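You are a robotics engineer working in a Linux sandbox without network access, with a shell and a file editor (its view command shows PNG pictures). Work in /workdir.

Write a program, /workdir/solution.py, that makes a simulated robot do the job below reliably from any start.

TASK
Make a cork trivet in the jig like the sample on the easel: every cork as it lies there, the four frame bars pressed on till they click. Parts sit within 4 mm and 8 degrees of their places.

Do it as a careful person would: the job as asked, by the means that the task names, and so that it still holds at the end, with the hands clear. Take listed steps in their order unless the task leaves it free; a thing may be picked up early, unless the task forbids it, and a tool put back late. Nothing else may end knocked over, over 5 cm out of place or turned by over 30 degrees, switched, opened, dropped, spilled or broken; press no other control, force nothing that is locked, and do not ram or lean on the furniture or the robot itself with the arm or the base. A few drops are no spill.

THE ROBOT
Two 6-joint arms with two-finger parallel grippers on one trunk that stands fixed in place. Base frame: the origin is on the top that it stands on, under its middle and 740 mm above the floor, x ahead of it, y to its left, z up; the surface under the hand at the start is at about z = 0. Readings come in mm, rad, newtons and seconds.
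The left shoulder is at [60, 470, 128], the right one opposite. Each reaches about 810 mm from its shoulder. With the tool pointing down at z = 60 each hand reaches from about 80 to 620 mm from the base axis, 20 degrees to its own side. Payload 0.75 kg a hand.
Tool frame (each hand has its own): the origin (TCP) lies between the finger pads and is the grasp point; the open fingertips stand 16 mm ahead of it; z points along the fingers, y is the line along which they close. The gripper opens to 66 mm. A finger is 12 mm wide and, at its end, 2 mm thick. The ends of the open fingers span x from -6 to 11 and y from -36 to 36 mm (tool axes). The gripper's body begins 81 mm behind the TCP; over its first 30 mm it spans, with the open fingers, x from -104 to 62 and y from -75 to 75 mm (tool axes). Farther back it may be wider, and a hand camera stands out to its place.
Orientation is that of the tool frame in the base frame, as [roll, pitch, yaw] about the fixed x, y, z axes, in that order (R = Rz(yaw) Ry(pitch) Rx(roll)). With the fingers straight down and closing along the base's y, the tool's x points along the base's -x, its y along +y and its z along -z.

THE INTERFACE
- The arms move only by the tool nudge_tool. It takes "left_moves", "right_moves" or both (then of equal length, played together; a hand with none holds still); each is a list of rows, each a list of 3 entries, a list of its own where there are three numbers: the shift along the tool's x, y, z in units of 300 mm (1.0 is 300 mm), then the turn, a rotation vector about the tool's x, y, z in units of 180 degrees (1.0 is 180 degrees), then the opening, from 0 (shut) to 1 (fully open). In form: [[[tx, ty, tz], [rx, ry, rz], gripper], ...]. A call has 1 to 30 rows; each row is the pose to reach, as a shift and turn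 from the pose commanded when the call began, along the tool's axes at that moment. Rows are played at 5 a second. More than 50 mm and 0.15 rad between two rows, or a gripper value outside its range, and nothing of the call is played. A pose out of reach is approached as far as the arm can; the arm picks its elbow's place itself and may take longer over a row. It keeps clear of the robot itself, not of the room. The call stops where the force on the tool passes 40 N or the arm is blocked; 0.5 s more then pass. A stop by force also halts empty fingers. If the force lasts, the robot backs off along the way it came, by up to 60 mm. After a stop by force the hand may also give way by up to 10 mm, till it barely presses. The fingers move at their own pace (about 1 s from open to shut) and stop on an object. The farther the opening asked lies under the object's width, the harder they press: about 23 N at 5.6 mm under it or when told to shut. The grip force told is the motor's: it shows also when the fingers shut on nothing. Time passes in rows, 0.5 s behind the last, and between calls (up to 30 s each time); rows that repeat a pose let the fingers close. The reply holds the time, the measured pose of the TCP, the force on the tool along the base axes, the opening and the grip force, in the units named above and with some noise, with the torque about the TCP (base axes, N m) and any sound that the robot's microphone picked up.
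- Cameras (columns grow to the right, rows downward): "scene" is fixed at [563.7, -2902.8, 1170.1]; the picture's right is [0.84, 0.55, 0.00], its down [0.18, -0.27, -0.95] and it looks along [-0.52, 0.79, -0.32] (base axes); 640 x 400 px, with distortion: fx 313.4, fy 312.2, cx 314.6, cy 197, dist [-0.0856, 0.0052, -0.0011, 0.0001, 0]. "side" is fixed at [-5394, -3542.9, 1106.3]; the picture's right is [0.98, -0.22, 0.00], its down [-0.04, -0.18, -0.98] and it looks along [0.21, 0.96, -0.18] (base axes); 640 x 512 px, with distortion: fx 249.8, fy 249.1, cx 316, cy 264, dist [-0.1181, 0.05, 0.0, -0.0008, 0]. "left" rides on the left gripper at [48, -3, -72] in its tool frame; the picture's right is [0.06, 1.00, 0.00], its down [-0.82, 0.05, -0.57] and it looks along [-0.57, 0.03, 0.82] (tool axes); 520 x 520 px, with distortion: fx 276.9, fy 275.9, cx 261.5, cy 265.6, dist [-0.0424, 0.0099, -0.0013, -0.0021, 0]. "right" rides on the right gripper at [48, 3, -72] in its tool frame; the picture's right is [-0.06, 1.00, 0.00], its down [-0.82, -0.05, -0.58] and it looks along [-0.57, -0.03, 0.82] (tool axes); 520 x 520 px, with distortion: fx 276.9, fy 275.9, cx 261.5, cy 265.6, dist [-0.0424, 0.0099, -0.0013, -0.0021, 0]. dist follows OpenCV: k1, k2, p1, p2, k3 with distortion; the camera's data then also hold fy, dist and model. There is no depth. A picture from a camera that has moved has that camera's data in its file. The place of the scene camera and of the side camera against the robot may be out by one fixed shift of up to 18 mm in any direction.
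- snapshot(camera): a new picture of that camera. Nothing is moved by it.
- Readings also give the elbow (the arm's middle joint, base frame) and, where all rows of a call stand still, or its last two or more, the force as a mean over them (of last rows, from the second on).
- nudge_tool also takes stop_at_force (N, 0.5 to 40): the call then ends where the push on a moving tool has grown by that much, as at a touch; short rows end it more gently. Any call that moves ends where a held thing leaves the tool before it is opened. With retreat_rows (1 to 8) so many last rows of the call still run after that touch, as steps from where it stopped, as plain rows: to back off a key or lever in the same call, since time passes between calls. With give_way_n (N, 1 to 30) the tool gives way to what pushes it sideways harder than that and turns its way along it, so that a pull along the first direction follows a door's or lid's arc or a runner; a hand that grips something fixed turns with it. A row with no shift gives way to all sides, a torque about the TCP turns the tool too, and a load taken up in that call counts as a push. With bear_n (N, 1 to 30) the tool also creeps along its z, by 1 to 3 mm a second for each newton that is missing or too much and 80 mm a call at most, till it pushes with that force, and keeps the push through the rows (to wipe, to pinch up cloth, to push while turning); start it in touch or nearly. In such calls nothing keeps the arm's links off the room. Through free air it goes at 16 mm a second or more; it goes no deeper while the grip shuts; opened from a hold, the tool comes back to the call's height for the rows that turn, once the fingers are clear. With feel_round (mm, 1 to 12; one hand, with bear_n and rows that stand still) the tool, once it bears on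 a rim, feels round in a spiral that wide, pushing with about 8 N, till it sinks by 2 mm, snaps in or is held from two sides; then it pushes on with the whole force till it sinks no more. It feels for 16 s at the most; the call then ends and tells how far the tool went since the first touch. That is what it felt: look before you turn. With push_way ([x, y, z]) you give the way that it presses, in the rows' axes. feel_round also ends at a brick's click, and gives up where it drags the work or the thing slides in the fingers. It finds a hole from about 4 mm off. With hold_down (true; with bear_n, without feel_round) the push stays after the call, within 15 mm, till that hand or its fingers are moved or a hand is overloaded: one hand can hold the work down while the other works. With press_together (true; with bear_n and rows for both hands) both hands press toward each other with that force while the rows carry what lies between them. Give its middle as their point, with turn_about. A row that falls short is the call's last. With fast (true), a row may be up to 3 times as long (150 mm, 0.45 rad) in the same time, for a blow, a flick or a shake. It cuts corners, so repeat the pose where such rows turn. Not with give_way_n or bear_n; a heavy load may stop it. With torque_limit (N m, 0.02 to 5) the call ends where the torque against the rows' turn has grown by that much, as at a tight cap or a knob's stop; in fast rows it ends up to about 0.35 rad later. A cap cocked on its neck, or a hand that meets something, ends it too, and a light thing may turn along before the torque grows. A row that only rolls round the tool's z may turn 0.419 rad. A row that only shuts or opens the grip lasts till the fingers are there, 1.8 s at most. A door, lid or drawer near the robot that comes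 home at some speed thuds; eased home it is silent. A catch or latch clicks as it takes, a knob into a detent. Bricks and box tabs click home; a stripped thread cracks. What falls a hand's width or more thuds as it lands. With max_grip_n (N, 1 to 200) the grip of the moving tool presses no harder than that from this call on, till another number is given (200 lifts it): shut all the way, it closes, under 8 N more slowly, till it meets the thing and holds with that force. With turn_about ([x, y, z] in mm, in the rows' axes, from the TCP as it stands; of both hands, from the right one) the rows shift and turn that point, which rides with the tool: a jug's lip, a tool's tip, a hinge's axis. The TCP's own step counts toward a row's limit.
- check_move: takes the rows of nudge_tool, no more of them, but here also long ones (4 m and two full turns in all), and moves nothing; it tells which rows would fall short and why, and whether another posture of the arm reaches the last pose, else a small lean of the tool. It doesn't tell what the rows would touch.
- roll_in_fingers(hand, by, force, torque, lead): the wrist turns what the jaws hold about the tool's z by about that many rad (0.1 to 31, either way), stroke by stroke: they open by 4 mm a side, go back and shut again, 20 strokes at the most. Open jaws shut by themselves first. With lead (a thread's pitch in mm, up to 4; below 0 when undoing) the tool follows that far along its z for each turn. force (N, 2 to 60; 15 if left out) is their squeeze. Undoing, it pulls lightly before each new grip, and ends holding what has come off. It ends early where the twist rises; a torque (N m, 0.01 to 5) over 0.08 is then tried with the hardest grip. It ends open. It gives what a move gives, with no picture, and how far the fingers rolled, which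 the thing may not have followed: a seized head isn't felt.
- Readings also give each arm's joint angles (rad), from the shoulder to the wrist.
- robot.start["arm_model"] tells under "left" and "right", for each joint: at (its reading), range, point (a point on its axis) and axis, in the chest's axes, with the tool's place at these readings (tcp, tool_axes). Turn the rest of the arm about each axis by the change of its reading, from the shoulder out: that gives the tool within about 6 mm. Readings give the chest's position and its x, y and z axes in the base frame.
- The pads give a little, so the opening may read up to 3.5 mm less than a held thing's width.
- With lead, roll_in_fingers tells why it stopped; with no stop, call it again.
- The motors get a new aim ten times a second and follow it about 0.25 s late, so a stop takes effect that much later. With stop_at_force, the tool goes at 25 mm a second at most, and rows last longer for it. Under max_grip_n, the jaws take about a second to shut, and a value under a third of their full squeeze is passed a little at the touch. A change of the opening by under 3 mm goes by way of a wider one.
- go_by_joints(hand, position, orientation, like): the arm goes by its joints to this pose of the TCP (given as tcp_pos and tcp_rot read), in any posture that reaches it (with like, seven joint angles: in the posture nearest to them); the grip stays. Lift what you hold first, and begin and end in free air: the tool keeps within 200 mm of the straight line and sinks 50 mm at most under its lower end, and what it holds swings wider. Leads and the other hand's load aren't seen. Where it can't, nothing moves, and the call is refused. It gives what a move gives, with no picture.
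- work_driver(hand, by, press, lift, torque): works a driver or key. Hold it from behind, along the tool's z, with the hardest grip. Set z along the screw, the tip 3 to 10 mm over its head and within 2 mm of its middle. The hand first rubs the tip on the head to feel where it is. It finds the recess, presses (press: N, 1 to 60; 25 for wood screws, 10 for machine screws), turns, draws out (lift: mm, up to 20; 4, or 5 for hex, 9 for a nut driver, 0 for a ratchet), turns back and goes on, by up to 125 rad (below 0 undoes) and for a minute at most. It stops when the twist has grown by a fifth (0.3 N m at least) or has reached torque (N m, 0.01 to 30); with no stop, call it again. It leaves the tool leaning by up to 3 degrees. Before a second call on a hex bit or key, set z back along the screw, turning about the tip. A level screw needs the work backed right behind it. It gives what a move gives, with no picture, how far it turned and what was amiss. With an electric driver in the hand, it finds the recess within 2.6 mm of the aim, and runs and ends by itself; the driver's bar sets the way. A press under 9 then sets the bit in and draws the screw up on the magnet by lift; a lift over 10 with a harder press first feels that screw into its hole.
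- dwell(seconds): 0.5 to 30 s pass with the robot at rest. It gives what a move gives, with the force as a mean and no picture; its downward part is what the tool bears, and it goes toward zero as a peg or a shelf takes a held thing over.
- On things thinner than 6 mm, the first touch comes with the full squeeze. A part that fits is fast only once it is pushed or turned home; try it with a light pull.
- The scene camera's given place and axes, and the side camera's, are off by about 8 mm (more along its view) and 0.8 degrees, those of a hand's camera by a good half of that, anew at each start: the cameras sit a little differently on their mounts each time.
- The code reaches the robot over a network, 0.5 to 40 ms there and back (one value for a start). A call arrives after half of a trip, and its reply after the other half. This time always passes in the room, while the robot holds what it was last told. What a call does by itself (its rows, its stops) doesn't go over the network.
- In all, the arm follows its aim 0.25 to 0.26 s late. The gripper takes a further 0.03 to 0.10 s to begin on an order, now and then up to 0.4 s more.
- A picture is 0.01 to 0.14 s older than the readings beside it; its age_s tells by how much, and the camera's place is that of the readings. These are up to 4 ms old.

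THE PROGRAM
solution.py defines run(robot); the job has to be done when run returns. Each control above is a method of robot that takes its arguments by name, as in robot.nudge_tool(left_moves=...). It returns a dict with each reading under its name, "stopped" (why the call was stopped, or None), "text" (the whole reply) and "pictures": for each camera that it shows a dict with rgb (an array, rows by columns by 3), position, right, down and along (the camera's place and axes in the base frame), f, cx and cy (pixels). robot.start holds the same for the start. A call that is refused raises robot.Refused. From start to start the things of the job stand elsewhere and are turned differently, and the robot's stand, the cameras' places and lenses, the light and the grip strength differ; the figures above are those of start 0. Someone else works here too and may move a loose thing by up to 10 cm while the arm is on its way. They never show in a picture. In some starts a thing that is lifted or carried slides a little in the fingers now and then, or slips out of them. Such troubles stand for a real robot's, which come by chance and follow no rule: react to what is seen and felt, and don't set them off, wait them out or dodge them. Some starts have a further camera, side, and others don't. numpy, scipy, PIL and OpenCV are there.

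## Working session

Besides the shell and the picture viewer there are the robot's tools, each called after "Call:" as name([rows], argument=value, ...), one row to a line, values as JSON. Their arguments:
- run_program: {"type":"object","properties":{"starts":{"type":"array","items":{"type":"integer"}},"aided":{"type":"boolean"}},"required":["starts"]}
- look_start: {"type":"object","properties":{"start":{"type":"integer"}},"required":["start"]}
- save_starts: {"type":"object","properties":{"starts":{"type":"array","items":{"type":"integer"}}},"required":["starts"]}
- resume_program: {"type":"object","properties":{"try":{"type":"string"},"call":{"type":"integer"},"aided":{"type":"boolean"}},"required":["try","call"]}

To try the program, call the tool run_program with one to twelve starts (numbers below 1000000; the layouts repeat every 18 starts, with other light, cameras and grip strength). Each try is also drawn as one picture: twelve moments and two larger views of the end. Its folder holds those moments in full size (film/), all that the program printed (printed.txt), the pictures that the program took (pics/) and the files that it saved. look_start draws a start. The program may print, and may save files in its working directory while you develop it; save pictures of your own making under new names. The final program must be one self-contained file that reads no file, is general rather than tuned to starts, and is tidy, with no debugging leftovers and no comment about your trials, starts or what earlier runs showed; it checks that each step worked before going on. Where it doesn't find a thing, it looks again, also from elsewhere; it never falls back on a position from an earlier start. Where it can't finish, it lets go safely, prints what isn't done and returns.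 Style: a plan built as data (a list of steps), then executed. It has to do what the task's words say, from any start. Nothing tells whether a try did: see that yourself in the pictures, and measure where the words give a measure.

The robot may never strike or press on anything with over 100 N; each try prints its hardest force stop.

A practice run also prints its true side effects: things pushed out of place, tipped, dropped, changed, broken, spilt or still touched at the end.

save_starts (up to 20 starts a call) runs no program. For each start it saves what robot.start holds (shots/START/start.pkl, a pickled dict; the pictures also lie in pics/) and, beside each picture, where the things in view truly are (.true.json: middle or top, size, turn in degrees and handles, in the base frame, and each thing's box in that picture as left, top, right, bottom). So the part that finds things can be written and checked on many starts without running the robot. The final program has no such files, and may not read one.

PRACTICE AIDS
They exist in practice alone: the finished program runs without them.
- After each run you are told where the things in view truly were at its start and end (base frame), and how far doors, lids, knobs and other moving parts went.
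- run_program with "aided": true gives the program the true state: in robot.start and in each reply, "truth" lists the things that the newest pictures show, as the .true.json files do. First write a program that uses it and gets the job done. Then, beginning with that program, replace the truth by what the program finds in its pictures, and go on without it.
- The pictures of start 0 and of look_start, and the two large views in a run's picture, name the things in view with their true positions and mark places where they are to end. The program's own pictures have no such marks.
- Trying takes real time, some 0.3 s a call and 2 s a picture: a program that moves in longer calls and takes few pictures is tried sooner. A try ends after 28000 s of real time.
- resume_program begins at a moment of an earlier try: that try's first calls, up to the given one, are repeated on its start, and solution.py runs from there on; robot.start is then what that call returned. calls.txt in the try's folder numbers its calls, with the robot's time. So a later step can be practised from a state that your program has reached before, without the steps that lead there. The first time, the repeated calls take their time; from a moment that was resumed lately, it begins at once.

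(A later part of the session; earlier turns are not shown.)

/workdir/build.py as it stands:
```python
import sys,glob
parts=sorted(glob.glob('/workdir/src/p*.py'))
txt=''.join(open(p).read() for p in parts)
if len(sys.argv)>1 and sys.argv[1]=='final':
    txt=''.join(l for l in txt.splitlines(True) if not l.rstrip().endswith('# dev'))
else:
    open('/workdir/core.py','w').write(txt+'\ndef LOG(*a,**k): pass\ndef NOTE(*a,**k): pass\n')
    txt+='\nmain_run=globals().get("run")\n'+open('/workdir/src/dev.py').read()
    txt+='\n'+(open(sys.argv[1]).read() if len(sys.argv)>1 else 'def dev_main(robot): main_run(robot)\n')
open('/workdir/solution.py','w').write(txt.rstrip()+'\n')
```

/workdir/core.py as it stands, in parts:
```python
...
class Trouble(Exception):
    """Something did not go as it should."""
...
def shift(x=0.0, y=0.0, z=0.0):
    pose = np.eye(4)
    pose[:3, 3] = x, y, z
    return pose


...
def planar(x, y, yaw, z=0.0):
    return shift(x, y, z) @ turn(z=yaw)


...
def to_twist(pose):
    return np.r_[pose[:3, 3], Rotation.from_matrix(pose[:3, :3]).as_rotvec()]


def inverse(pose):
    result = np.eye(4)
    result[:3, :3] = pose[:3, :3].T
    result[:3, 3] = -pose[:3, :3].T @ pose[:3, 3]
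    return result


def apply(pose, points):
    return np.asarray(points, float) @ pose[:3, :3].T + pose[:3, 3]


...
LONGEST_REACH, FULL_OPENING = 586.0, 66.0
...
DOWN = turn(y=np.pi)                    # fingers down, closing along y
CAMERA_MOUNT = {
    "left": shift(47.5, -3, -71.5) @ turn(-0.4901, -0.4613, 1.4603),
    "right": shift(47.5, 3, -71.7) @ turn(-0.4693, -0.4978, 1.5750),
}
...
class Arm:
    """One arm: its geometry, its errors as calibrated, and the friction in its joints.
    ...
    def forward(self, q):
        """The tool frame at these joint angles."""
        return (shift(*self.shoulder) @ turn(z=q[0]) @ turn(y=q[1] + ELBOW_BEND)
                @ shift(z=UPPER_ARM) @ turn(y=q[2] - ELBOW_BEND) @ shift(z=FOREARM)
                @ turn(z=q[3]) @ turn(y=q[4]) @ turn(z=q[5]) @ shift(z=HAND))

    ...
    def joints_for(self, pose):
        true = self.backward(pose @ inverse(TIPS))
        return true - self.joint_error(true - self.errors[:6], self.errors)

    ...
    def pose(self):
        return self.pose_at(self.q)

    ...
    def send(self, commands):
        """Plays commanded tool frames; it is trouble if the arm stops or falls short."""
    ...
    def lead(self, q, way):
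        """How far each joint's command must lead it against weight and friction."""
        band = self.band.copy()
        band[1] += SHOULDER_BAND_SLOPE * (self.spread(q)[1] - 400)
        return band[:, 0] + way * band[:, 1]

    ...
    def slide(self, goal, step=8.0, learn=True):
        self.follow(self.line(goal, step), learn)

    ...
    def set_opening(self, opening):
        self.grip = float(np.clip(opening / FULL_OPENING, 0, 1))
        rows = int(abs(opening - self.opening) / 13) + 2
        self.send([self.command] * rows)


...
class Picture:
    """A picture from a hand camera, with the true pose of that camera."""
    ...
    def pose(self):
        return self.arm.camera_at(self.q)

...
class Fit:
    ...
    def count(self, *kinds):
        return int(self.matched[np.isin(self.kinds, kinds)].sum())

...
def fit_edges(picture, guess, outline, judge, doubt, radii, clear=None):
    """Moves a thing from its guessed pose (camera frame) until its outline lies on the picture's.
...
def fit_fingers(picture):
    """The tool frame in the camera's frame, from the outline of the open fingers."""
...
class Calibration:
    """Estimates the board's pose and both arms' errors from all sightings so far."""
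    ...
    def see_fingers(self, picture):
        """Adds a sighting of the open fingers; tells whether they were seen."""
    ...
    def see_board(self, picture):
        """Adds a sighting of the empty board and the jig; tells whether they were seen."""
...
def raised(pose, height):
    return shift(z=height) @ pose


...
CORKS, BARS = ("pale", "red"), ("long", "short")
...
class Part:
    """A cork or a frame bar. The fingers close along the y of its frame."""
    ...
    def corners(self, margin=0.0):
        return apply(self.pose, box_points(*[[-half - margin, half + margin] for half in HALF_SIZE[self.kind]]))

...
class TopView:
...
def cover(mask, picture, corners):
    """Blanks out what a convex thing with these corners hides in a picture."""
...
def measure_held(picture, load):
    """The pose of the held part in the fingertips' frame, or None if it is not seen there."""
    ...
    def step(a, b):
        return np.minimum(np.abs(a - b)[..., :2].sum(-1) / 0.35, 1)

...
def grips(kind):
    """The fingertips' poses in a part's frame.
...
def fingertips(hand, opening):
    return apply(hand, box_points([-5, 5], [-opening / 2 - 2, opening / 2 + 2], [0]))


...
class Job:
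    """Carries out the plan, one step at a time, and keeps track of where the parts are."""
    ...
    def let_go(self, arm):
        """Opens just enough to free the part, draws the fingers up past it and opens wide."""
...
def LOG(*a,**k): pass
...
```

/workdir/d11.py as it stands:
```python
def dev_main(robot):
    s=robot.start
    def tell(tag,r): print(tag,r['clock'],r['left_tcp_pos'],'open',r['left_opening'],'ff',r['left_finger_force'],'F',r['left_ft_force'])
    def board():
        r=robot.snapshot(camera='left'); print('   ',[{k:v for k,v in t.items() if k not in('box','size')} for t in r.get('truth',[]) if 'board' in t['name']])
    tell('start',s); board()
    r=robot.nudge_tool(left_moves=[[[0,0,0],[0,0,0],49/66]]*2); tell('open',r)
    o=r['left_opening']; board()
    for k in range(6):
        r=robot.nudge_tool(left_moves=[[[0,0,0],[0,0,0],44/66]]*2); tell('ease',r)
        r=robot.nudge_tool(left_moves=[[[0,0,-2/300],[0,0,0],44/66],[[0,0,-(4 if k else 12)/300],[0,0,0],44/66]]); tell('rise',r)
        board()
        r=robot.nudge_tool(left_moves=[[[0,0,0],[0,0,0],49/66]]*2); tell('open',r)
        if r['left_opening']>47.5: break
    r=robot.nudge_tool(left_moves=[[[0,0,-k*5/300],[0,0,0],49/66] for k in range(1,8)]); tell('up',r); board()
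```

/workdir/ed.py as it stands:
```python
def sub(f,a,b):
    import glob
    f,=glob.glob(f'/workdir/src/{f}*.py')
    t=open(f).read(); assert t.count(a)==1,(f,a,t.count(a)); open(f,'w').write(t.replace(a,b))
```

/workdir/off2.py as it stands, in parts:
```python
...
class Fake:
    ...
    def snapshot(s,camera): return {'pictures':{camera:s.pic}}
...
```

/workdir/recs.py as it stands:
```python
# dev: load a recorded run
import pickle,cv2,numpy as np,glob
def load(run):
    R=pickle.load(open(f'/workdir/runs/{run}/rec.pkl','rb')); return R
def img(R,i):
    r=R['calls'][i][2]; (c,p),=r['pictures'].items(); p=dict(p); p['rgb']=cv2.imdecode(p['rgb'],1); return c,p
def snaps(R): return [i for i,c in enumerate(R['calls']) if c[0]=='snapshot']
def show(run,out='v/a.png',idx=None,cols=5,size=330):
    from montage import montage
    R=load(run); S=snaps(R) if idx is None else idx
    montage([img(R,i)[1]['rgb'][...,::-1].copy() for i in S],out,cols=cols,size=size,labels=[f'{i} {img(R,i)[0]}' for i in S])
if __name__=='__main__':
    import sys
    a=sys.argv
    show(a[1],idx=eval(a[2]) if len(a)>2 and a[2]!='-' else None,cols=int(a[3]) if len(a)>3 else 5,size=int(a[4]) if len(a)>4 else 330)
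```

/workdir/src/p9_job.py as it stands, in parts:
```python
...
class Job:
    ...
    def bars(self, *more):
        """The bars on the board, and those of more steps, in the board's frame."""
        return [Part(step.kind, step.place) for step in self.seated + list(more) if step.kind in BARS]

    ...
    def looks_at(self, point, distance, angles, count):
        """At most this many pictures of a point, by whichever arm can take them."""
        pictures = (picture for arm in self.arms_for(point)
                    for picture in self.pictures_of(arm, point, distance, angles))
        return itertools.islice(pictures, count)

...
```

```bash
cd /workdir; python - <<'E'
from ed import sub
sub('p2','''        self.send([self.command] * rows)
''','''        self.send([self.command] * rows)

    def opens_to(self, opening):
        """Opens the fingers and tells whether they got there. Hemmed in, they stop pushing outwards."""
        for _ in range(2):
            self.set_opening(opening)
            if self.opening > opening - 1.3:
                return True
        self.set_opening(self.opening)
        return False
''')
sub('p8','''        return [DOWN @ shift(z=3)]''','''        return [DOWN @ shift(z=1)]''')
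sub('p7_','''def measure_board(picture, guess, bars, doubt=1.0):
    """The pose of the board with these bars on it, as a close picture shows it: it has play in the jig."""
    clear, load = 1 - picture.fingers, picture.arm.load
    if load is not None:
        cover(clear, picture, apply(picture.arm.pose, load.corners(1.5)))
    fit = fit_edges(picture, inverse(picture.pose) @ guess, partial(board_outline, bars=bars, jig=False), judge_board,
                    doubt * np.array([2, 2, 1.2, 0.006, 0.006, 0.008]), (3 + 6 * doubt, 4, 2), clear)
''','''def fit_board(picture, guess, bars, doubt=1.0):
    """Fits the rim of the board, with these bars on it, to a close picture."""
    clear, load = 1 - picture.fingers, picture.arm.load
    if load is not None:
        cover(clear, picture, apply(picture.arm.pose, load.corners(1.5)))
    return fit_edges(picture, inverse(picture.pose) @ guess, partial(board_outline, bars=bars, jig=False), judge_board,
                     doubt * np.array([2, 2, 1.2, 0.006, 0.006, 0.008]), (3 + 6 * doubt, 4, 2), clear)


def measure_board(picture, guess, bars, doubt=1.0):
    """The board's pose as a close picture shows it: it has play in the jig."""
    fit = fit_board(picture, guess, bars, doubt)
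''')
sub('p9','''MOST_TRIES = 5
''','''MOST_TRIES, MOST_TROUBLES = 5, 12       # for one step, and for the whole job
LOWEST_FINGERTIP = 17.5                 # any lower, a finger can catch behind a groove's end wall
''')
sub('p9','''        self.letdowns = []              # parts that a close look did not bear out, in this try of a step
''','''        self.letdowns = []              # parts that a close look did not bear out, in this try of a step
        self.troubles = 0
        self.board_gone = False
''')
sub('p9','''        pictures = list(self.looks_at(middle, 130, angles, 3))
''','''        pictures = list(self.looks_at(middle, 130, angles, 3))
        fits = [fit_board(picture, self.board, self.bars()) for picture in pictures]
        self.board_gone = len(fits) > 1 and all(fit.matched.sum() < 25 for fit in fits)
        if self.board_gone:
            raise Trouble("the board is no longer in the jig")
''')
sub('p9','''        """Opens just enough to free the part, draws the fingers up past it and opens wide."""
        width, arm.load = arm.load.width, None
        arm.set_opening(width + 5)
        across''','''        """Opens just enough to free the part, draws the fingers up past it and opens wide.

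        Fingers that are hemmed in would take the board along, so they shut and try again a little higher.
        """
        for _ in range(4):
            if arm.opens_to(arm.load.width + 5):
                break
            LOG("  hemmed in", arm.opening, arm.pose[:3, 3])  # dev
            arm.set_opening(0)
            arm.slide(raised(arm.pose, 5), 2, learn=False)
        else:
            raise Trouble("the fingers have no room to open")
        arm.load = None
        across''')
sub('p9','''        arm.slide(raised(hand, 0.5 if arm.load.kind in CORKS else 3), 4)
''','''        drop = max(0.5, LOWEST_FINGERTIP - fingertips(hand, arm.opening)[:, 2].min())
        arm.slide(raised(hand, drop if arm.load.kind in CORKS else 3), 4)
''')
sub('p9','''        if (arm.pose - hand)[2, 3] > 8:
            raise Trouble("the cork does not''','''        if (arm.pose - hand)[2, 3] > drop + 7.5:
            raise Trouble("the cork does not''')
sub('p9','''                arm.set_opening(arm.opening + 6)
''','''                arm.opens_to(min(arm.opening + 6, FULL_OPENING))
''')
E
grep -n "def execute" -A22 src/p9_job.py; grep -n "def finish" -A14 src/p9_job.py
```

```text
602:    def execute(self):
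603-        """Does the first step that is due, again and again; after trouble it recovers before going on."""
604-        while step := next((step for step in self.plan if step.due), None):
605-            step.tries += 1
606-            self.letdowns.clear()
607-            LOG("STEP", step.name, step.kind)  # dev
608-            NOTE("state", **self.dump())  # dev
609-            try:
610-                getattr(self, step.action)(step)
611-                step.done = True
612-            except Exception as trouble:
613-                print(f"Trouble with {step.name}: {trouble}.")
614-                LOG("TROUBLE", trouble if isinstance(trouble, Trouble) else __import__("traceback").format_exc()[-900:])  # dev
615-                for _ in range(3):
616-                    with suppress(Exception):
617-                        self.recover(step)
618-                        break
619-                    LOG("TROUBLE in recovery")  # dev
620-
621-    def dump(self):  # dev
622-        return dict(errors=[a.errors.copy() for a in self.arms], band=[a.band.copy() for a in self.arms], board=self.board,  # dev
623-                    easel=self.room.easel, walls=self.room.walls, table=self.table, active=self.active and self.active.side,  # dev
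624-                    loose=[(p.kind, p.pose, p.score) for p in self.loose], plan=[{**vars(s), "after": None} for s in self.plan],  # dev
628:    def finish(self):
629-        """Leaves both hands empty and clear, and tells what is not done."""
630-        for arm in self.arms:
631-            with suppress(Trouble):
632-                if arm.load is not None:
633-                    arm.slide(raised(arm.pose, HALF_SIZE[arm.load.kind][2] + 5 - apply(arm.pose, arm.load.place)[2]), 5)
634-                    self.let_go(arm)
635-            with suppress(Trouble):
636-                arm.grip = 1.0
637-                self.park(arm)
638-        undone = [step.name for step in self.plan if not step.done]
639-        print("Not done: " + "; ".join(undone) + "." if undone else "The trivet is finished.")
640-
641-
642-def run(robot):
```

```bash
cd /workdir; python - <<'E'
from ed import sub
sub('p9','''        drop = max(0.5, LOWEST_FINGERTIP - fingertips(hand, arm.opening)[:, 2].min())
        arm.slide(raised(hand, drop if arm.load.kind in CORKS else 3), 4)
''','''        drop = max(0.5 if arm.load.kind in CORKS else 3, LOWEST_FINGERTIP - fingertips(hand, arm.opening)[:, 2].min())
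        arm.slide(raised(hand, drop), 4)
''')
sub('p9','> drop + 7.5:','> drop + 6.5:')
sub('p9','''        LOG("  down", (arm.pose - hand)[:3, 3])  # dev''','''        LOG("  down", (arm.pose - hand)[:3, 3], drop, fingertips(arm.pose, arm.opening)[:, 2].min())  # dev''')
sub('p9','''    def execute(self):
        """Does the first step that is due, again and again; after trouble it recovers before going on."""
        while step := next((step for step in self.plan if step.due), None):
''','''    def next_step(self):
        """The first step that is due; None if there is none, or if going on would only do harm."""
        if self.board_gone or self.troubles >= MOST_TROUBLES:
            return None
        return next((step for step in self.plan if step.due), None)

    def execute(self):
        """Does step after step; after trouble it recovers before going on."""
        while step := self.next_step():
''')
sub('p9','''                print(f"Trouble with {step.name}: {trouble}.")
''','''                self.troubles += 1
                print(f"Trouble with {step.name}: {trouble}.")
''')
sub('p9','''        undone = [step.name for step in self.plan if not step.done]
''','''        if self.board_gone:
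            print("The board is no longer in the jig, so nothing that was laid on it can be relied on.")
        undone = [step.name for step in self.plan if not step.done]
''')
E
python - <<'E'
import pickle,base64,zlib,sys
sys.path.insert(0,'/workdir')
from recs import load
R=load('033_start393'); start={k:v for k,v in R['start'].items() if k in('arm_model','chest position')}
print(start['chest position'], start['arm_model']['left']['point'][1])
open('/workdir/d11.py','w').write(f'''import base64,zlib
START0=_pickle.loads(zlib.decompress(base64.b64decode("{base64.b64encode(zlib.compress(pickle.dumps(start))).decode()}")))
def dev_main(robot):
    robot.start={{**START0,**robot.start}}
    job=Job(robot); arm=job.arms[0]
    q=arm.q; way=np.sign(q-arm.joints_for(raised(arm.pose,10)))
    arm.command=arm.forward(q+arm.lead(q,way)); arm.grip=0; arm.in_step=True
    arm.load=Part('pale',inverse(grips('pale')[0]))
    send=arm.send
    def told(c):
        send(c); r=arm.reading; print(r['clock'],round(arm.grip*66,1),r['left_tcp_pos'],r['left_opening'],r['left_finger_force'],r['left_ft_force'],r.get('heard')); robot.snapshot(camera='left')
    arm.send=told
    job.let_go(arm)
''')
E
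python build.py d11.py
```

```text
[-0.0, -0.0, 128.0] [60.0, 470.0, 0.0]
```

Call:
resume_program(try="034_start1066", call=207, aided=true)

```text
start 1066: the program ran to its end; ended at 319 s after 28 calls; force stops 0; side effects: none; picture: runs/037_start1066/film.png
truly, at the start (base frame, mm): pale cork middle [336.0, 251.0, 18.0], turned -5.0 degrees; red cork middle [393.0, -254.0, 18.0], turned -20.0 degrees; pale cork middle [342.0, 315.0, 18.0], turned -5.0 degrees; pale cork middle [348.0, 378.0, 18.0], turned -5.0 degrees; red cork middle [414.0, -194.0, 18.0], turned -20.0 degrees; pale cork middle [353.0, 442.0, 18.0], turned -5.0 degrees; pale cork middle [280.0, 256.0, 18.0], turned -5.0 degrees; red cork middle [340.0, -235.0, 18.0], turned -20.0 degrees; pale cork middle [286.0, 320.0, 18.0], turned -5.0 degrees; pale cork middle [292.0, 383.0, 18.0], turned -5.0 degrees; red cork middle [361.0, -175.0, 18.0], turned -20.0 degrees; pale cork middle [298.0, 447.0, 18.0], turned -5.0 degrees; gold capped cork middle [181.0, 17.0, 14.0], turned 7.0 degrees; long frame bar middle [157.0, 330.0, 8.0], turned -115.0 degrees; long frame bar middle [526.0, 364.0, 8.0], turned -96.0 degrees; short frame bar middle [439.0, -412.0, 8.0], turned -158.0 degrees
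truly, at the end (base frame, mm): pale cork middle [368.0, 87.0, 20.0], turned 180.0 degrees; red cork middle [358.0, 26.0, 20.0], turned 90.0 degrees; pale cork middle [340.0, 315.0, 18.0], turned -5.0 degrees; pale cork middle [346.0, 379.0, 18.0], turned -5.0 degrees; red cork middle [282.0, 71.0, 20.0], turned 90.0 degrees; pale cork middle [352.0, 443.0, 18.0], turned -5.0 degrees; pale cork middle [282.0, 96.0, 20.0], turned -90.0 degrees; red cork middle [299.0, 10.0, 20.0], turned 180.0 degrees; pale cork middle [274.0, 9.0, 20.0], turned 0.0 degrees; pale cork middle [291.0, 384.0, 18.0], turned -5.0 degrees; red cork middle [343.0, 86.0, 20.0], turned 0.0 degrees; pale cork middle [297.0, 448.0, 18.0], turned -5.0 degrees; gold capped cork middle [181.0, 17.0, 14.0], turned 7.0 degrees; long frame bar middle [157.0, 330.0, 8.0], turned -115.0 degrees; long frame bar middle [526.0, 364.0, 8.0], turned -96.0 degrees; short frame bar middle [439.0, -412.0, 8.0], turned -158.0 degrees
302.1 49.0 [274.5, 4.1, 31.2] 43.9 0.0 [-1.1, 1.1, 10.7] None
303.1 49.0 [274.5, 4.1, 31.2] 43.9 0.0 [-0.9, 1.7, 10.8] None
304.5 43.9 [274.4, 4.1, 31.2] 43.9 0.0 [-2.1, 4.4, 9.8] None
306.1 0.0 [274.4, 4.1, 31.1] 43.0 29.7 [-1.8, 4.3, 8.2] None
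307.2 0.0 [275.2, 4.5, 33.6] 43.0 29.8 [-0.6, 3.0, -8.2] None
308.4 49.0 [275.3, 4.1, 34.3] 45.3 0.0 [2.2, -4.7, -6.0] None
309.3 49.0 [275.4, 3.9, 34.7] 45.3 0.1 [2.2, -5.0, -5.4] None
310.7 45.3 [275.5, 3.7, 35.8] 45.3 0.1 [2.1, -2.1, -6.6] None
312.5 0.0 [276.3, 3.5, 36.8] 42.8 31.4 [-0.6, 0.6, -0.7] None
313.6 0.0 [277.1, 2.9, 41.4] 42.8 31.3 [-1.1, 3.5, -6.8] None
314.7 49.0 [279.8, 3.0, 44.0] 49.0 0.1 [6.1, -10.7, -3.2] None
316.3 49.0 [280.7, 5.0, 61.8] 49.0 0.0 [-1.8, 0.6, -9.4] None
317.6 66.0 [280.8, 4.4, 92.5] 65.8 0.1 [0.0, 0.7, -7.4] None
318.6 66.0 [280.8, 4.5, 93.3] 65.8 0.0 [-0.3, 0.6, -9.0] None
```

```bash
cd /workdir; cat offline.py | head -40; cat > g3.py <<'E'
import numpy as np, core, types
from core import *
from recs import *
np.set_printoptions(precision=2,suppress=True,linewidth=200)
R=load('037_start1066'); S=snaps(R); R0=load('033_start393')
class Rob:
    start={**R0['start'],**{k:v for k,v in R['start'].items()}}
    def snapshot(s,camera): return dict(pictures={camera:img(R,s.i)[1]})
rob=Rob(); arm=Arm(rob,'left')
def pic(i):
    rob.i=i; arm.reading=R['calls'][i-1][2]; return Picture(arm)
p=pic(S[-1]); f=fit_fingers(p); print('fingers',f.count(0),f.count(1),f.count(2))
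arm.errors[9:]=to_twist(inverse(CAMERA_MOUNT['left'])@inverse(f.pose)); print(arm.errors[9:])
board=planar(321,49,0)
best=None
for dx in range(-18,19,6):
  for dy in range(-18,19,6):
    for dz in (-8,0,8):
      fit=fit_edges(p,inverse(p.pose)@shift(dx,dy,dz)@board,board_outline,judge_board,[15,15,25,.1,.1,.1],(12,8,5,3,2))
      if best is None or fit.matched.sum()>best.matched.sum(): best=fit
B=p.pose@best.pose; print(best.matched.sum(),to_twist(B))
for i in S:
    p=pic(i); fit=fit_edges(p,inverse(p.pose)@B,partial(board_outline,jig=False),judge_board,[3,3,4,.02,.02,.02],(9,4,2))
    b=p.pose@fit.pose; tips=inverse(b)@arm.pose
    h=measure_held(p,Part('pale',inverse(DOWN@shift(z=3))))
    print(i,round(arm.opening,1),fit.matched.sum(),'board',to_twist(inverse(B)@b)[:3],'tips in board',tips[:3,3],fingertips(tips,arm.opening)[:,2],'held',None if h is None else h[:3,3])
E
python g3.py
```

```text
# dev: rebuild Picture objects from a recorded run
import core as C, numpy as np, pickle, cv2
from recs import *
np.set_printoptions(precision=2,suppress=True,linewidth=200)
class Fake:
    def snapshot(s,camera): return {'pictures':{camera:s.pic}}
def pictures(run,cal_from_notes=True):
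    R=load(run); rb=Fake(); rb.start=R['start']; arms={h:C.Arm(rb,h) for h in ('left','right')}
    cal=C.Calibration(list(arms.values())); P={}
    last={h:R['start'] for h in arms}
    for i,(n,k,r) in enumerate(R['calls']):
        if n=='snapshot':
            c,p=img(R,i); rb.pic=p; arms[c].reading=last[c]; P[i]=C.Picture(arms[c]); P[i].truth=r.get('truth')
        elif isinstance(r,dict) and 'left_tcp_pos' in r:
            for h in arms: last[h]=r
    for n in R['notes']:
        if n[0]=='errors':
            for h,e in zip(arms,n[1]): arms[h].errors=e
            cal.board=n[2]
    return R,arms,cal,P
def truths(R):
    T={}
    for t in R['start'].get('truth',[])+[t for n,k,r in R['calls'] if isinstance(r,dict) for t in r.get('truth',[])]:
        T[(t['name'],tuple(t['centre']))]=t
    return list(T.values())
fingers 29 34 22
[  1.89   1.05 -12.15  -0.     0.01   0.  ]
226 [313.    36.56  -2.38  -0.06   0.03   0.  ]
1 43.9 87 board [ 2.63  4.35 -0.03] tips in board [-45.98 -38.55  14.09] [14.15 14.01 14.16 14.02] held [ 3.13 -0.25 -7.65]
3 43.9 85 board [ 2.69  4.27 -0.26] tips in board [-46.05 -38.41  14.42] [14.47 14.34 14.51 14.38] held [ 3.11 -0.2  -7.6 ]
5 43.9 85 board [ 2.65  4.18 -0.25] tips in board [-46.11 -38.31  14.46] [14.53 14.34 14.57 14.38] held [ 3.05 -0.2  -7.47]
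7 43.0 83 board [ 2.63  4.19 -0.19] tips in board [-46.08 -38.34  14.26] [14.32 14.16 14.35 14.2 ] held [ 3.12 -0.23 -7.62]
9 43.0 86 board [2.59 4.64 0.24] tips in board [-45.27 -38.55  16.33] [16.34 16.33 16.34 16.33] held [ 2.39 -0.2  -6.73]
11 45.3 88 board [2.73 4.69 0.41] tips in board [-45.34 -39.15  16.65] [16.67 16.66 16.64 16.64] held [ 5.02  0.05 -5.39]
13 45.3 90 board [2.8  4.57 0.55] tips in board [-45.38 -39.22  16.83] [16.84 16.85 16.8  16.81] held [ 5.06 -0.01 -5.47]
15 45.3 84 board [2.92 3.56 0.29] tips in board [-45.54 -38.21  18.36] [18.49 18.3  18.42 18.23] held [ 5.09  0.05 -5.67]
17 42.8 90 board [2.45 4.02 0.11] tips in board [-44.03 -39.25  19.56] [19.59 19.57 19.54 19.53] held [ 4.83 -0.08 -4.23]
19 42.8 94 board [ 2.49  3.65 -0.48] tips in board [-43.34 -39.73  24.91] [24.84 24.99 24.84 24.99] held [ 4.58 -0.07 -4.05]
21 49.0 99 board [ 2.53  3.33 -0.34] tips in board [-40.58 -39.59  27.6 ] [27.76 27.48 27.73 27.45] held None
23 49.0 121 board [ 1.86  2.15 -0.19] tips in board [-39.57 -37.78  45.04] [44.91 45.22 44.87 45.17] held None
25 65.8 149 board [0.38 0.09 0.16] tips in board [-38.95 -38.82  75.01] [74.83 75.31 74.7  75.18] held None
27 65.8 147 board [ 0.43 -0.06 -0.06] tips in board [-39.01 -38.72  75.99] [75.88 76.27 75.72 76.11] held None
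```

```bash
cd /workdir; cat runs/034_start1066/pics/235_left.json | head -c 600; echo; cat > g4.py <<'E'
import numpy as np, core, json, glob, os, sys
from core import *
from recs import *
np.set_printoptions(precision=2,suppress=True,linewidth=200)
run=sys.argv[1]
R=load('037_start1066'); R0=load('033_start393')
P=sorted((int(os.path.basename(p).split('_')[0]),p) for p in glob.glob(f'runs/{run}/pics/*.png') if not os.path.basename(p).startswith('000'))
class Rob:
    start={**R0['start'],'left_opening':65.8,'right_opening':65.8}
    def snapshot(s,camera):
        d=json.load(open(s.p[:-4]+'.json')); d['rgb']=cv2.imread(s.p)[...,::-1]; return dict(pictures={camera:d})
rob=Rob(); arms={h:Arm(rob,h) for h in('left','right')}; cal=Calibration(list(arms.values()))
def pic(p):
    rob.p=p; return Picture(arms[p.split('_')[-1][:-4]])
n={'left':0,'right':0}
for i,p in P[:18]:
    x=pic(p); h=x.arm.side; n[h]+=1
    f=fit_fingers(x); tw=to_twist(inverse(CAMERA_MOUNT[h])@inverse(f.pose))
    g=b=None
    if n[h] in(2,4): g=cal.see_fingers(x)
    if n[h]>3: b=cal.see_board(x)
    print(i,h,n[h],f.count(0),f.count(1),f.count(2),tw[:3],(tw[3:]*1000).round(),g,b,'| est',x.arm.errors[9:12],(x.arm.errors[12:]*1000).round())
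arm=arms['left']; arm.reading={**rob.start,'left_opening':42.8}
for i,p in P:
    if i in (192,194,215,217,235,237):
        h=measure_held(pic(p),Part('pale',inverse(DOWN@shift(z=3)))); print(i,h[:3,3])
E
python g4.py 034_start1066
```

```text
{"position": [225.2, 5.4, 150.1], "right": [-0.061, 0.9964, -0.0595], "down": [0.8335, 0.0836, 0.5462], "along": [0.5492, -0.0163, -0.8355], "f": 276.9, "cx": 261.5, "cy": 265.6, "fy": 275.9, "dist": [-0.0424, 0.0099, -0.0013, -0.0021, 0], "model": "radial", "age_s": 0.042}
9 left 1 34 38 22 [  2.     1.18 -11.82] [1. 6. 3.] None None | est [0. 0. 0.] [0. 0. 0.]
11 left 2 34 32 22 [  2.09   1.21 -11.87] [1. 6. 3.] True None | est [0. 0. 0.] [0. 0. 0.]
14 left 3 28 19 19 [  2.06   0.86 -11.97] [-3.  6.  3.] None None | est [0. 0. 0.] [0. 0. 0.]
16 left 4 34 38 22 [  1.92   1.08 -11.88] [-0.  7.  2.] True True | est [  1.97   1.07 -11.97] [-1.  1.  1.]
19 left 5 34 38 22 [  1.88   1.07 -11.83] [0. 7. 2.] None True | est [  2.51   1.07 -11.87] [-0.  2.  2.]
21 left 6 32 36 18 [  2.05   1.38 -11.73] [4. 6. 3.] None True | est [  2.22   1.56 -11.86] [5. 4. 2.]
24 left 7 34 33 19 [  1.82   1.31 -11.95] [2. 8. 3.] None True | est [  2.22   1.51 -11.88] [4. 4. 2.]
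28 right 1 34 38 22 [ 3.27  0.47 -4.61] [ 4. -6. -5.] None None | est [-0. -0.  0.] [-0.  0.  0.]
30 right 2 34 36 22 [ 3.38  0.4  -4.61] [ 4. -7. -5.] True None | est [-0. -0.  0.] [-0.  0.  0.]
32 right 3 32 19 22 [ 3.05  0.48 -4.64] [ 4. -4. -4.] None None | est [-0. -0.  0.] [-0.  0.  0.]
35 right 4 30 35 22 [ 3.18  0.53 -4.6 ] [ 5. -5. -5.] True True | est [ 2.54 -0.58 -2.98] [ 1.  1. -0.]
37 right 5 34 34 22 [ 3.21  0.45 -4.56] [ 4. -5. -4.] None True | est [ 2.91  0.2  -4.64] [ 1. -2. -4.]
40 right 6 34 38 22 [ 3.61  0.53 -4.51] [ 5. -8. -4.] None True | est [ 2.91  0.24 -4.64] [ 2. -2. -4.]
42 right 7 24 38 22 [ 3.32  0.48 -4.6 ] [ 5. -6. -5.] None True | est [ 2.94  0.33 -4.64] [ 3. -2. -5.]
45 right 8 33 38 22 [ 3.26  0.52 -4.62] [ 5. -5. -4.] None True | est [ 2.94  0.31 -4.63] [ 2. -2. -5.]
47 right 9 34 37 22 [ 3.52  0.52 -4.59] [ 5. -8. -5.] None True | est [ 2.95  0.32 -4.63] [ 3. -3. -5.]
51 left 8 31 30 19 [  1.66   1.11 -11.88] [-0.  9.  3.] None True | est [  2.24   1.5  -11.89] [4. 4. 2.]
54 left 9 34 38 20 [  1.82   1.32 -11.82] [2. 8. 4.] None True | est [  2.23   1.48 -11.91] [4. 4. 2.]
194 [ 2.12 -0.06 -7.76]
215 [ 2.77 -0.16 -6.56]
217 [ 2.9  -0.12 -6.79]
235 [ 2.73 -0.12 -7.24]
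237 [ 2.89 -0.12 -7.49]
```

```bash
cd /workdir; python build.py; python -c "import core"; awk 'length>120 && !/# dev$/ {print FILENAME":"FNR": "$0}' src/p*.py
```

```text
(no output)
```

Call:
run_program(starts=[1066,334,489,509,525,548], aided=true)

```text
start 1066: the program ran to its end; ended at 3040 s after 1406 calls; force stops 0; side effects: none; picture: runs/038_start1066/film.png
truly, at the start (base frame, mm): pale cork middle [336.0, 251.0, 18.0], turned -5.0 degrees; red cork middle [393.0, -254.0, 18.0], turned -20.0 degrees; pale cork middle [342.0, 315.0, 18.0], turned -5.0 degrees; pale cork middle [348.0, 378.0, 18.0], turned -5.0 degrees; red cork middle [414.0, -194.0, 18.0], turned -20.0 degrees; pale cork middle [353.0, 442.0, 18.0], turned -5.0 degrees; pale cork middle [280.0, 256.0, 18.0], turned -5.0 degrees; red cork middle [340.0, -235.0, 18.0], turned -20.0 degrees; pale cork middle [286.0, 320.0, 18.0], turned -5.0 degrees; pale cork middle [292.0, 383.0, 18.0], turned -5.0 degrees; red cork middle [361.0, -175.0, 18.0], turned -20.0 degrees; pale cork middle [298.0, 447.0, 18.0], turned -5.0 degrees; gold capped cork middle [181.0, 17.0, 14.0], turned 7.0 degrees; long frame bar middle [157.0, 330.0, 8.0], turned -115.0 degrees; long frame bar middle [526.0, 364.0, 8.0], turned -96.0 degrees; short frame bar middle [439.0, -412.0, 8.0], turned -158.0 degrees
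truly, at the end (base frame, mm): pale cork middle [367.0, 85.0, 20.0], turned 180.0 degrees; red cork middle [358.0, 26.0, 20.0], turned 90.0 degrees; pale cork middle [358.0, 2.0, 20.0], turned 90.0 degrees; pale cork middle [320.0, 85.0, 20.0], turned 0.0 degrees; red cork middle [285.0, 72.0, 20.0], turned -90.0 degrees; pale cork middle [323.0, 13.0, 20.0], turned 1.0 degrees; pale cork middle [284.0, 97.0, 20.0], turned -90.0 degrees; red cork middle [298.0, 13.0, 20.0], turned 180.0 degrees; pale cork middle [274.0, 13.0, 20.0], turned 0.0 degrees; pale cork middle [284.0, 47.0, 20.0], turned -90.0 degrees; red cork middle [344.0, 86.0, 20.0], turned 0.0 degrees; pale cork middle [358.0, 50.0, 20.0], turned -90.0 degrees; gold capped cork middle [322.0, 48.0, 22.0], turned -8.0 degrees; long frame bar middle [390.0, 49.0, 16.0], turned 90.0 degrees; long frame bar middle [252.0, 49.0, 16.0], turned -90.0 degrees; short frame bar middle [321.0, -20.0, 16.0], turned 90.0 degrees
Trouble with standing the gold-capped cork: the cork does not go down into its place.
Trouble with checking the corks: to be done again: laying the inner cork of the near right quarter.
Trouble with laying the inner cork of the near right quarter: no such part is to be found.
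Trouble with laying the inner cork of the near right quarter: no such part is to be found.
Trouble with laying the inner cork of the near right quarter: no such part is to be found.
Trouble with laying the inner cork of the near right quarter: no such part is to be found.
Trouble with setting the far bar on its pegs: the bar does not go onto its pegs.
Trouble with setting the far bar on its pegs: the bar does not go onto its pegs.
Trouble with setting the far bar on its pegs: the part is not seen sitting in its place.
Trouble with setting the far bar on its pegs: the bar does not go onto its pegs.
Trouble with pressing the right bar home: the bar has not clicked.
Trouble with pressing the right bar home: the bar has not clicked.
Not done: pressing the right bar home; pressing the left bar home; checking the trivet.

start 334: the program ran to its end; ended at 737 s after 487 calls; force stops 0; side effects: none; picture: runs/038_start334/film.png
truly, at the start (base frame, mm): pale cork middle [316.0, 149.0, 18.0], turned 4.0 degrees; red cork middle [372.0, -322.0, 18.0], turned 1.0 degrees; pale cork middle [311.0, 213.0, 18.0], turned 4.0 degrees; pale cork middle [306.0, 277.0, 18.0], turned 4.0 degrees; red cork middle [371.0, -258.0, 18.0], turned 1.0 degrees; pale cork middle [301.0, 341.0, 18.0], turned 4.0 degrees; pale cork middle [260.0, 145.0, 18.0], turned 4.0 degrees; red cork middle [316.0, -322.0, 18.0], turned 1.0 degrees; pale cork middle [255.0, 209.0, 18.0], turned 4.0 degrees; pale cork middle [250.0, 273.0, 18.0], turned 4.0 degrees; red cork middle [315.0, -258.0, 18.0], turned 1.0 degrees; pale cork middle [245.0, 336.0, 18.0], turned 4.0 degrees; gold capped cork middle [484.0, -396.0, 14.0], turned 129.0 degrees; long frame bar middle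 [578.0, 142.0, 8.0], turned -2.0 degrees; long frame bar middle [462.0, 293.0, 8.0], turned -157.0 degrees; short frame bar middle [131.0, -277.0, 8.0], turned -133.0 degrees
truly, at the end (base frame, mm): pale cork middle [367.0, -13.0, 20.0], turned 0.0 degrees; red cork middle [357.0, -74.0, 20.0], turned 90.0 degrees; pale cork middle [357.0, -98.0, 20.0], turned -90.0 degrees; pale cork middle [319.0, -13.0, 20.0], turned -1.0 degrees; red cork middle [343.0, -13.0, 20.0], turned 0.0 degrees; pale cork middle [322.0, -86.0, 20.0], turned -180.0 degrees; pale cork middle [283.0, -4.0, 20.0], turned 90.0 degrees; red cork middle [298.0, -87.0, 20.0], turned 0.0 degrees; pale cork middle [274.0, -87.0, 20.0], turned 0.0 degrees; pale cork middle [283.0, -53.0, 20.0], turned -90.0 degrees; red cork middle [283.0, -29.0, 20.0], turned 90.0 degrees; pale cork middle [357.0, -50.0, 20.0], turned -90.0 degrees; gold capped cork middle [321.0, -48.0, 22.0], turned 176.0 degrees; long frame bar middle [390.0, -51.0, 16.0], turned -90.0 degrees; long frame bar middle [252.0, -51.0, 16.0], turned -90.0 degrees; short frame bar middle [321.0, -120.0, 16.0], turned -91.0 degrees
The trivet is finished.

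start 489: the program ran to its end; ended at 801 s after 514 calls; force stops 0; side effects: none; picture: runs/038_start489/film.png
truly, at the start (base frame, mm): pale cork middle [233.0, 286.0, 18.0], turned -7.0 degrees; red cork middle [332.0, -212.0, 18.0], turned -31.0 degrees; pale cork middle [241.0, 349.0, 18.0], turned -7.0 degrees; pale cork middle [249.0, 413.0, 18.0], turned -7.0 degrees; red cork middle [365.0, -157.0, 18.0], turned -31.0 degrees; pale cork middle [258.0, 476.0, 18.0], turned -7.0 degrees; pale cork middle [178.0, 293.0, 18.0], turned -7.0 degrees; red cork middle [284.0, -183.0, 18.0], turned -31.0 degrees; pale cork middle [186.0, 356.0, 18.0], turned -7.0 degrees; pale cork middle [194.0, 420.0, 18.0], turned -7.0 degrees; red cork middle [317.0, -128.0, 18.0], turned -31.0 degrees; pale cork middle [202.0, 483.0, 18.0], turned -7.0 degrees; gold capped cork middle [112.0, 66.0, 14.0], turned 77.0 degrees; long frame bar middle [345.0, 438.0, 8.0], turned -93.0 degrees; long frame bar middle [532.0, 349.0, 8.0], turned 59.0 degrees; short frame bar middle [355.0, -47.0, 8.0], turned -85.0 degrees
truly, at the end (base frame, mm): pale cork middle [367.0, 136.0, 20.0], turned 0.0 degrees; red cork middle [358.0, 77.0, 20.0], turned 90.0 degrees; pale cork middle [274.0, 63.0, 20.0], turned -180.0 degrees; pale cork middle [318.0, 136.0, 20.0], turned 0.0 degrees; red cork middle [284.0, 122.0, 20.0], turned 90.0 degrees; pale cork middle [323.0, 64.0, 20.0], turned -179.0 degrees; pale cork middle [284.0, 146.0, 20.0], turned -91.0 degrees; red cork middle [298.0, 63.0, 20.0], turned 0.0 degrees; pale cork middle [358.0, 53.0, 20.0], turned -90.0 degrees; pale cork middle [284.0, 97.0, 20.0], turned -90.0 degrees; red cork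 middle [343.0, 136.0, 20.0], turned 180.0 degrees; pale cork middle [358.0, 101.0, 20.0], turned -90.0 degrees; gold capped cork middle [322.0, 100.0, 22.0], turned 0.0 degrees; long frame bar middle [252.0, 99.0, 16.0], turned 90.0 degrees; long frame bar middle [390.0, 99.0, 16.0], turned -90.0 degrees; short frame bar middle [321.0, 168.0, 16.0], turned -90.0 degrees
Trouble with setting the right bar on its pegs: the part is not seen sitting in its place.
The trivet is finished.

start 509: the program ran to its end; ended at 845 s after 562 calls; force stops 0; side effects: none; picture: runs/038_start509/film.png
truly, at the start (base frame, mm): pale cork middle [317.0, 254.0, 18.0], turned 11.0 degrees; red cork middle [213.0, -230.0, 18.0], turned -28.0 degrees; pale cork middle [305.0, 317.0, 18.0], turned 11.0 degrees; pale cork middle [293.0, 379.0, 18.0], turned 11.0 degrees; red cork middle [242.0, -173.0, 18.0], turned -28.0 degrees; pale cork middle [281.0, 442.0, 18.0], turned 11.0 degrees; pale cork middle [262.0, 243.0, 18.0], turned 11.0 degrees; red cork middle [163.0, -204.0, 18.0], turned -28.0 degrees; pale cork middle [250.0, 306.0, 18.0], turned 11.0 degrees; pale cork middle [238.0, 369.0, 18.0], turned 11.0 degrees; red cork middle [193.0, -147.0, 18.0], turned -28.0 degrees; pale cork middle [226.0, 432.0, 18.0], turned 11.0 degrees; long frame bar middle [557.0, 301.0, 8.0], turned -156.0 degrees; long frame bar middle [395.0, 338.0, 8.0], turned 105.0 degrees; short frame bar middle [488.0, -151.0, 8.0], turned -128.0 degrees; short frame bar middle [422.0, -326.0, 8.0], turned 1.0 degrees
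truly, at the end (base frame, mm): pale cork middle [368.0, 85.0, 20.0], turned 0.0 degrees; red cork middle [358.0, 26.0, 20.0], turned 90.0 degrees; pale cork middle [357.0, 2.0, 20.0], turned -90.0 degrees; pale cork middle [284.0, 48.0, 20.0], turned -90.0 degrees; red cork middle [344.0, 85.0, 20.0], turned 180.0 degrees; pale cork middle [358.0, 52.0, 20.0], turned -90.0 degrees; pale cork middle [284.0, 96.0, 20.0], turned 90.0 degrees; red cork middle [298.0, 13.0, 20.0], turned -180.0 degrees; pale cork middle [274.0, 13.0, 20.0], turned 180.0 degrees; pale cork middle [319.0, 86.0, 20.0], turned 0.0 degrees; red cork middle [284.0, 72.0, 20.0], turned 90.0 degrees; pale cork middle [322.0, 13.0, 20.0], turned 0.0 degrees; gold capped cork middle [319.0, 48.0, 22.0], turned 42.0 degrees; long frame bar middle [252.0, 49.0, 16.0], turned 90.0 degrees; long frame bar middle [390.0, 49.0, 16.0], turned 90.0 degrees; short frame bar middle [321.0, -20.0, 16.0], turned -90.0 degrees
Trouble with setting the left bar on its pegs: the part has slipped out of the fingers.
Trouble with setting the near bar on its pegs: the part has slipped out of the fingers.
The trivet is finished.

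start 525: the program ran to its end; ended at 681 s after 470 calls; force stops 0; side effects: none; picture: runs/038_start525/film.png
truly, at the start (base frame, mm): pale cork middle [233.0, 286.0, 18.0], turned -7.0 degrees; red cork middle [332.0, -212.0, 18.0], turned -31.0 degrees; pale cork middle [241.0, 349.0, 18.0], turned -7.0 degrees; pale cork middle [249.0, 413.0, 18.0], turned -7.0 degrees; red cork middle [365.0, -157.0, 18.0], turned -31.0 degrees; pale cork middle [258.0, 476.0, 18.0], turned -7.0 degrees; pale cork middle [178.0, 293.0, 18.0], turned -7.0 degrees; red cork middle [284.0, -183.0, 18.0], turned -31.0 degrees; pale cork middle [186.0, 356.0, 18.0], turned -7.0 degrees; pale cork middle [194.0, 420.0, 18.0], turned -7.0 degrees; red cork middle [317.0, -128.0, 18.0], turned -31.0 degrees; pale cork middle [202.0, 483.0, 18.0], turned -7.0 degrees; gold capped cork middle [112.0, 66.0, 14.0], turned 77.0 degrees; long frame bar middle [345.0, 438.0, 8.0], turned -93.0 degrees; long frame bar middle [532.0, 349.0, 8.0], turned 59.0 degrees; short frame bar middle [355.0, -47.0, 8.0], turned -85.0 degrees
truly, at the end (base frame, mm): pale cork middle [367.0, 136.0, 20.0], turned -180.0 degrees; red cork middle [357.0, 77.0, 20.0], turned 90.0 degrees; pale cork middle [274.0, 63.0, 20.0], turned 180.0 degrees; pale cork middle [318.0, 136.0, 20.0], turned 0.0 degrees; red cork middle [284.0, 122.0, 20.0], turned 90.0 degrees; pale cork middle [322.0, 63.0, 20.0], turned 0.0 degrees; pale cork middle [284.0, 146.0, 20.0], turned -90.0 degrees; red cork middle [299.0, 63.0, 20.0], turned 0.0 degrees; pale cork middle [357.0, 52.0, 20.0], turned -90.0 degrees; pale cork middle [284.0, 97.0, 20.0], turned -90.0 degrees; red cork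 middle [343.0, 136.0, 20.0], turned 180.0 degrees; pale cork middle [357.0, 101.0, 20.0], turned -90.0 degrees; gold capped cork middle [321.0, 99.0, 22.0], turned 1.0 degrees; long frame bar middle [252.0, 99.0, 16.0], turned 90.0 degrees; long frame bar middle [390.0, 99.0, 16.0], turned -90.0 degrees; short frame bar middle [321.0, 168.0, 16.0], turned -91.0 degrees
The trivet is finished.

start 548: the program ran to its end; ended at 770 s after 511 calls; force stops 0; side effects: none; picture: runs/038_start548/film.png
truly, at the start (base frame, mm): pale cork middle [221.0, 149.0, 18.0], turned -2.0 degrees; red cork middle [294.0, -273.0, 18.0], turned 10.0 degrees; pale cork middle [223.0, 213.0, 18.0], turned -2.0 degrees; pale cork middle [225.0, 277.0, 18.0], turned -2.0 degrees; red cork middle [283.0, -210.0, 18.0], turned 10.0 degrees; pale cork middle [227.0, 341.0, 18.0], turned -2.0 degrees; long frame bar middle [377.0, 302.0, 8.0], turned -76.0 degrees; long frame bar middle [500.0, 236.0, 8.0], turned 153.0 degrees; short frame bar middle [517.0, -281.0, 8.0], turned 46.0 degrees; short frame bar middle [397.0, -306.0, 8.0], turned 50.0 degrees; sample trivet middle [518.0, -108.0, 98.0], turned -88.0 degrees; trivet board middle [270.0, 0.0, 12.0], turned -90.0 degrees; cork rest middle [262.0, -247.0, 5.0], turned -80.0 degrees; cork rest middle [196.0, 246.0, 5.0], turned -92.0 degrees
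truly, at the end (base frame, mm): pale cork middle [317.0, 37.0, 20.0], turned 0.0 degrees; red cork middle [248.0, -37.0, 20.0], turned 180.0 degrees; pale cork middle [223.0, -36.0, 20.0], turned 180.0 degrees; pale cork middle [268.0, 37.0, 20.0], turned 0.0 degrees; red cork middle [292.0, 37.0, 20.0], turned 0.0 degrees; pale cork middle [272.0, -37.0, 20.0], turned 1.0 degrees; pale cork middle [234.0, 47.0, 20.0], turned -90.0 degrees; red cork middle [308.0, -23.0, 20.0], turned -90.0 degrees; pale cork middle [307.0, -47.0, 20.0], turned -90.0 degrees; pale cork middle [234.0, -3.0, 20.0], turned 90.0 degrees; red cork middle [234.0, 23.0, 20.0], turned -90.0 degrees; pale cork middle [308.0, 2.0, 20.0], turned 90.0 degrees; gold capped cork middle [272.0, 1.0, 22.0], turned -67.0 degrees; long frame bar middle [201.0, 0.0, 16.0], turned 90.0 degrees; long frame bar middle [339.0, -1.0, 16.0], turned 90.0 degrees; short frame bar middle [270.0, -69.0, 16.0], turned 90.0 degrees
Trouble with setting the right bar on its pegs: the part is not seen sitting in its place.
The trivet is finished.
```

```bash
cd /workdir; L=runs/038_start1066/log.txt; grep -E "STEP|TROUBLE|gripped|down \[|sits|hemmed|audit|bar at|touch|press |TEXT" $L | grep -v "sits" | cut -c1-130 | awk 'NR<=62' 
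```

```text
[-1 0s] STEP finding the jig, the sample and the parts None
[43 68s] STEP laying the middle cork of the far left quarter red
[53 91s]   gripped 42.80 [ 0.31 -0.82  0.09]
[70 118s]   gripped 43.00 [-0.41  0.1  -1.08]
[82 134s]   down [-0.11  0.33  3.72] 3.79 17.49
[87 139s] STEP laying the middle cork of the near left quarter red
[98 156s]   gripped 42.90 [ 0.3  -2.15 -0.27]
[105 167s]   down [ 1.34 -1.2   1.05] 0.50 18.66
[110 171s] STEP laying the middle cork of the near right quarter red
[117 182s]   gripped 43.00 [-1.16 -1.38  1.21]
[124 190s]   down [ 0.43 -0.43  2.  ] 0.50 22.29
[129 195s] STEP laying the middle cork of the far right quarter red
[136 204s]   gripped 42.90 [1.76 0.54 1.03]
[147 218s]   down [-1.    0.79  0.95] 0.50 20.43
[152 223s] STEP laying the outer cork of the far left quarter pale
[160 236s]   gripped 42.70 [ 0.74  0.56 -1.17]
[168 248s]   down [-0.11  0.02  4.59] 4.24 17.79
[173 252s] STEP laying the outer cork of the near left quarter pale
[180 264s]   gripped 43.00 [ 0.29  0.76 -1.24]
[187 272s]   down [ 0.21 -0.55  4.99] 4.78 17.69
[192 277s] STEP laying the outer cork of the near right quarter pale
[198 286s]   gripped 42.80 [-0.73 -0.33 -0.19]
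[207 296s]   down [ 0.15 -1.1   3.61] 3.13 17.99
[212 301s] STEP laying the outer cork of the far right quarter pale
[218 309s]   gripped 42.90 [-0.09 -0.53 -1.65]
[228 320s]   down [ 0.79 -1.05  2.94] 4.08 16.39
[233 325s] STEP laying the inner cork of the far left quarter pale
[240 335s]   gripped 42.90 [-0.32 -0.03 -1.01]
[249 346s]   down [ 0.72 -1.12  4.72] 4.64 17.55
[254 350s] STEP laying the inner cork of the near left quarter pale
[260 359s]   gripped 42.80 [ 0.51  0.43 -1.67]
[271 371s]   down [ 0.46 -1.41  5.59] 4.78 18.30
[276 376s] STEP laying the inner cork of the near right quarter pale
[283 386s]   gripped 42.90 [ 0.7  -0.05 -0.91]
[291 397s]   down [ 0.05 -0.87  7.71] 4.20 20.88
[296 402s] STEP laying the inner cork of the far right quarter pale
[304 414s]   gripped 43.00 [ 0.45 -0.91 -0.85]
[317 429s]   down [-0.03 -0.33  5.43] 3.80 19.15
[322 433s] STEP standing the gold-capped cork gold
[328 440s]   gripped 23.70 [ 0.29 -1.24  1.43]
[335 448s]   down [ 0.48 -1.7  10.81] 3 32.48
[335 448s] TROUBLE the cork does not go down into its place
[351 470s]   audit 12 0
[351 470s] STEP standing the gold-capped cork gold
[357 481s]   gripped 23.50 [-0.29  0.61 -0.25]
[364 489s]   down [2.99 0.38 5.74] 3 26.02
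[369 494s] STEP checking the corks None
[383 522s]   audit 12 1
[383 522s] TROUBLE to be done again: laying the inner cork of the near right quarter
[384 524s] STEP laying the inner cork of the near right quarter pale
[434 644s]   audit 12 0
[702 1514s] TROUBLE no such part is to be found
[719 1556s]   audit 12 0
[719 1556s] STEP laying the inner cork of the near right quarter pale
[779 1719s]   audit 12 0
[779 1719s] TROUBLE no such part is to be found
[798 1770s]   audit 12 0
[798 1770s] STEP laying the inner cork of the near right quarter pale
[850 1908s]   audit 12 0
[850 1908s] TROUBLE no such part is to be found
[868 1959s]   audit 12 0
[868 1959s] STEP laying the inner cork of the near right quarter pale
```

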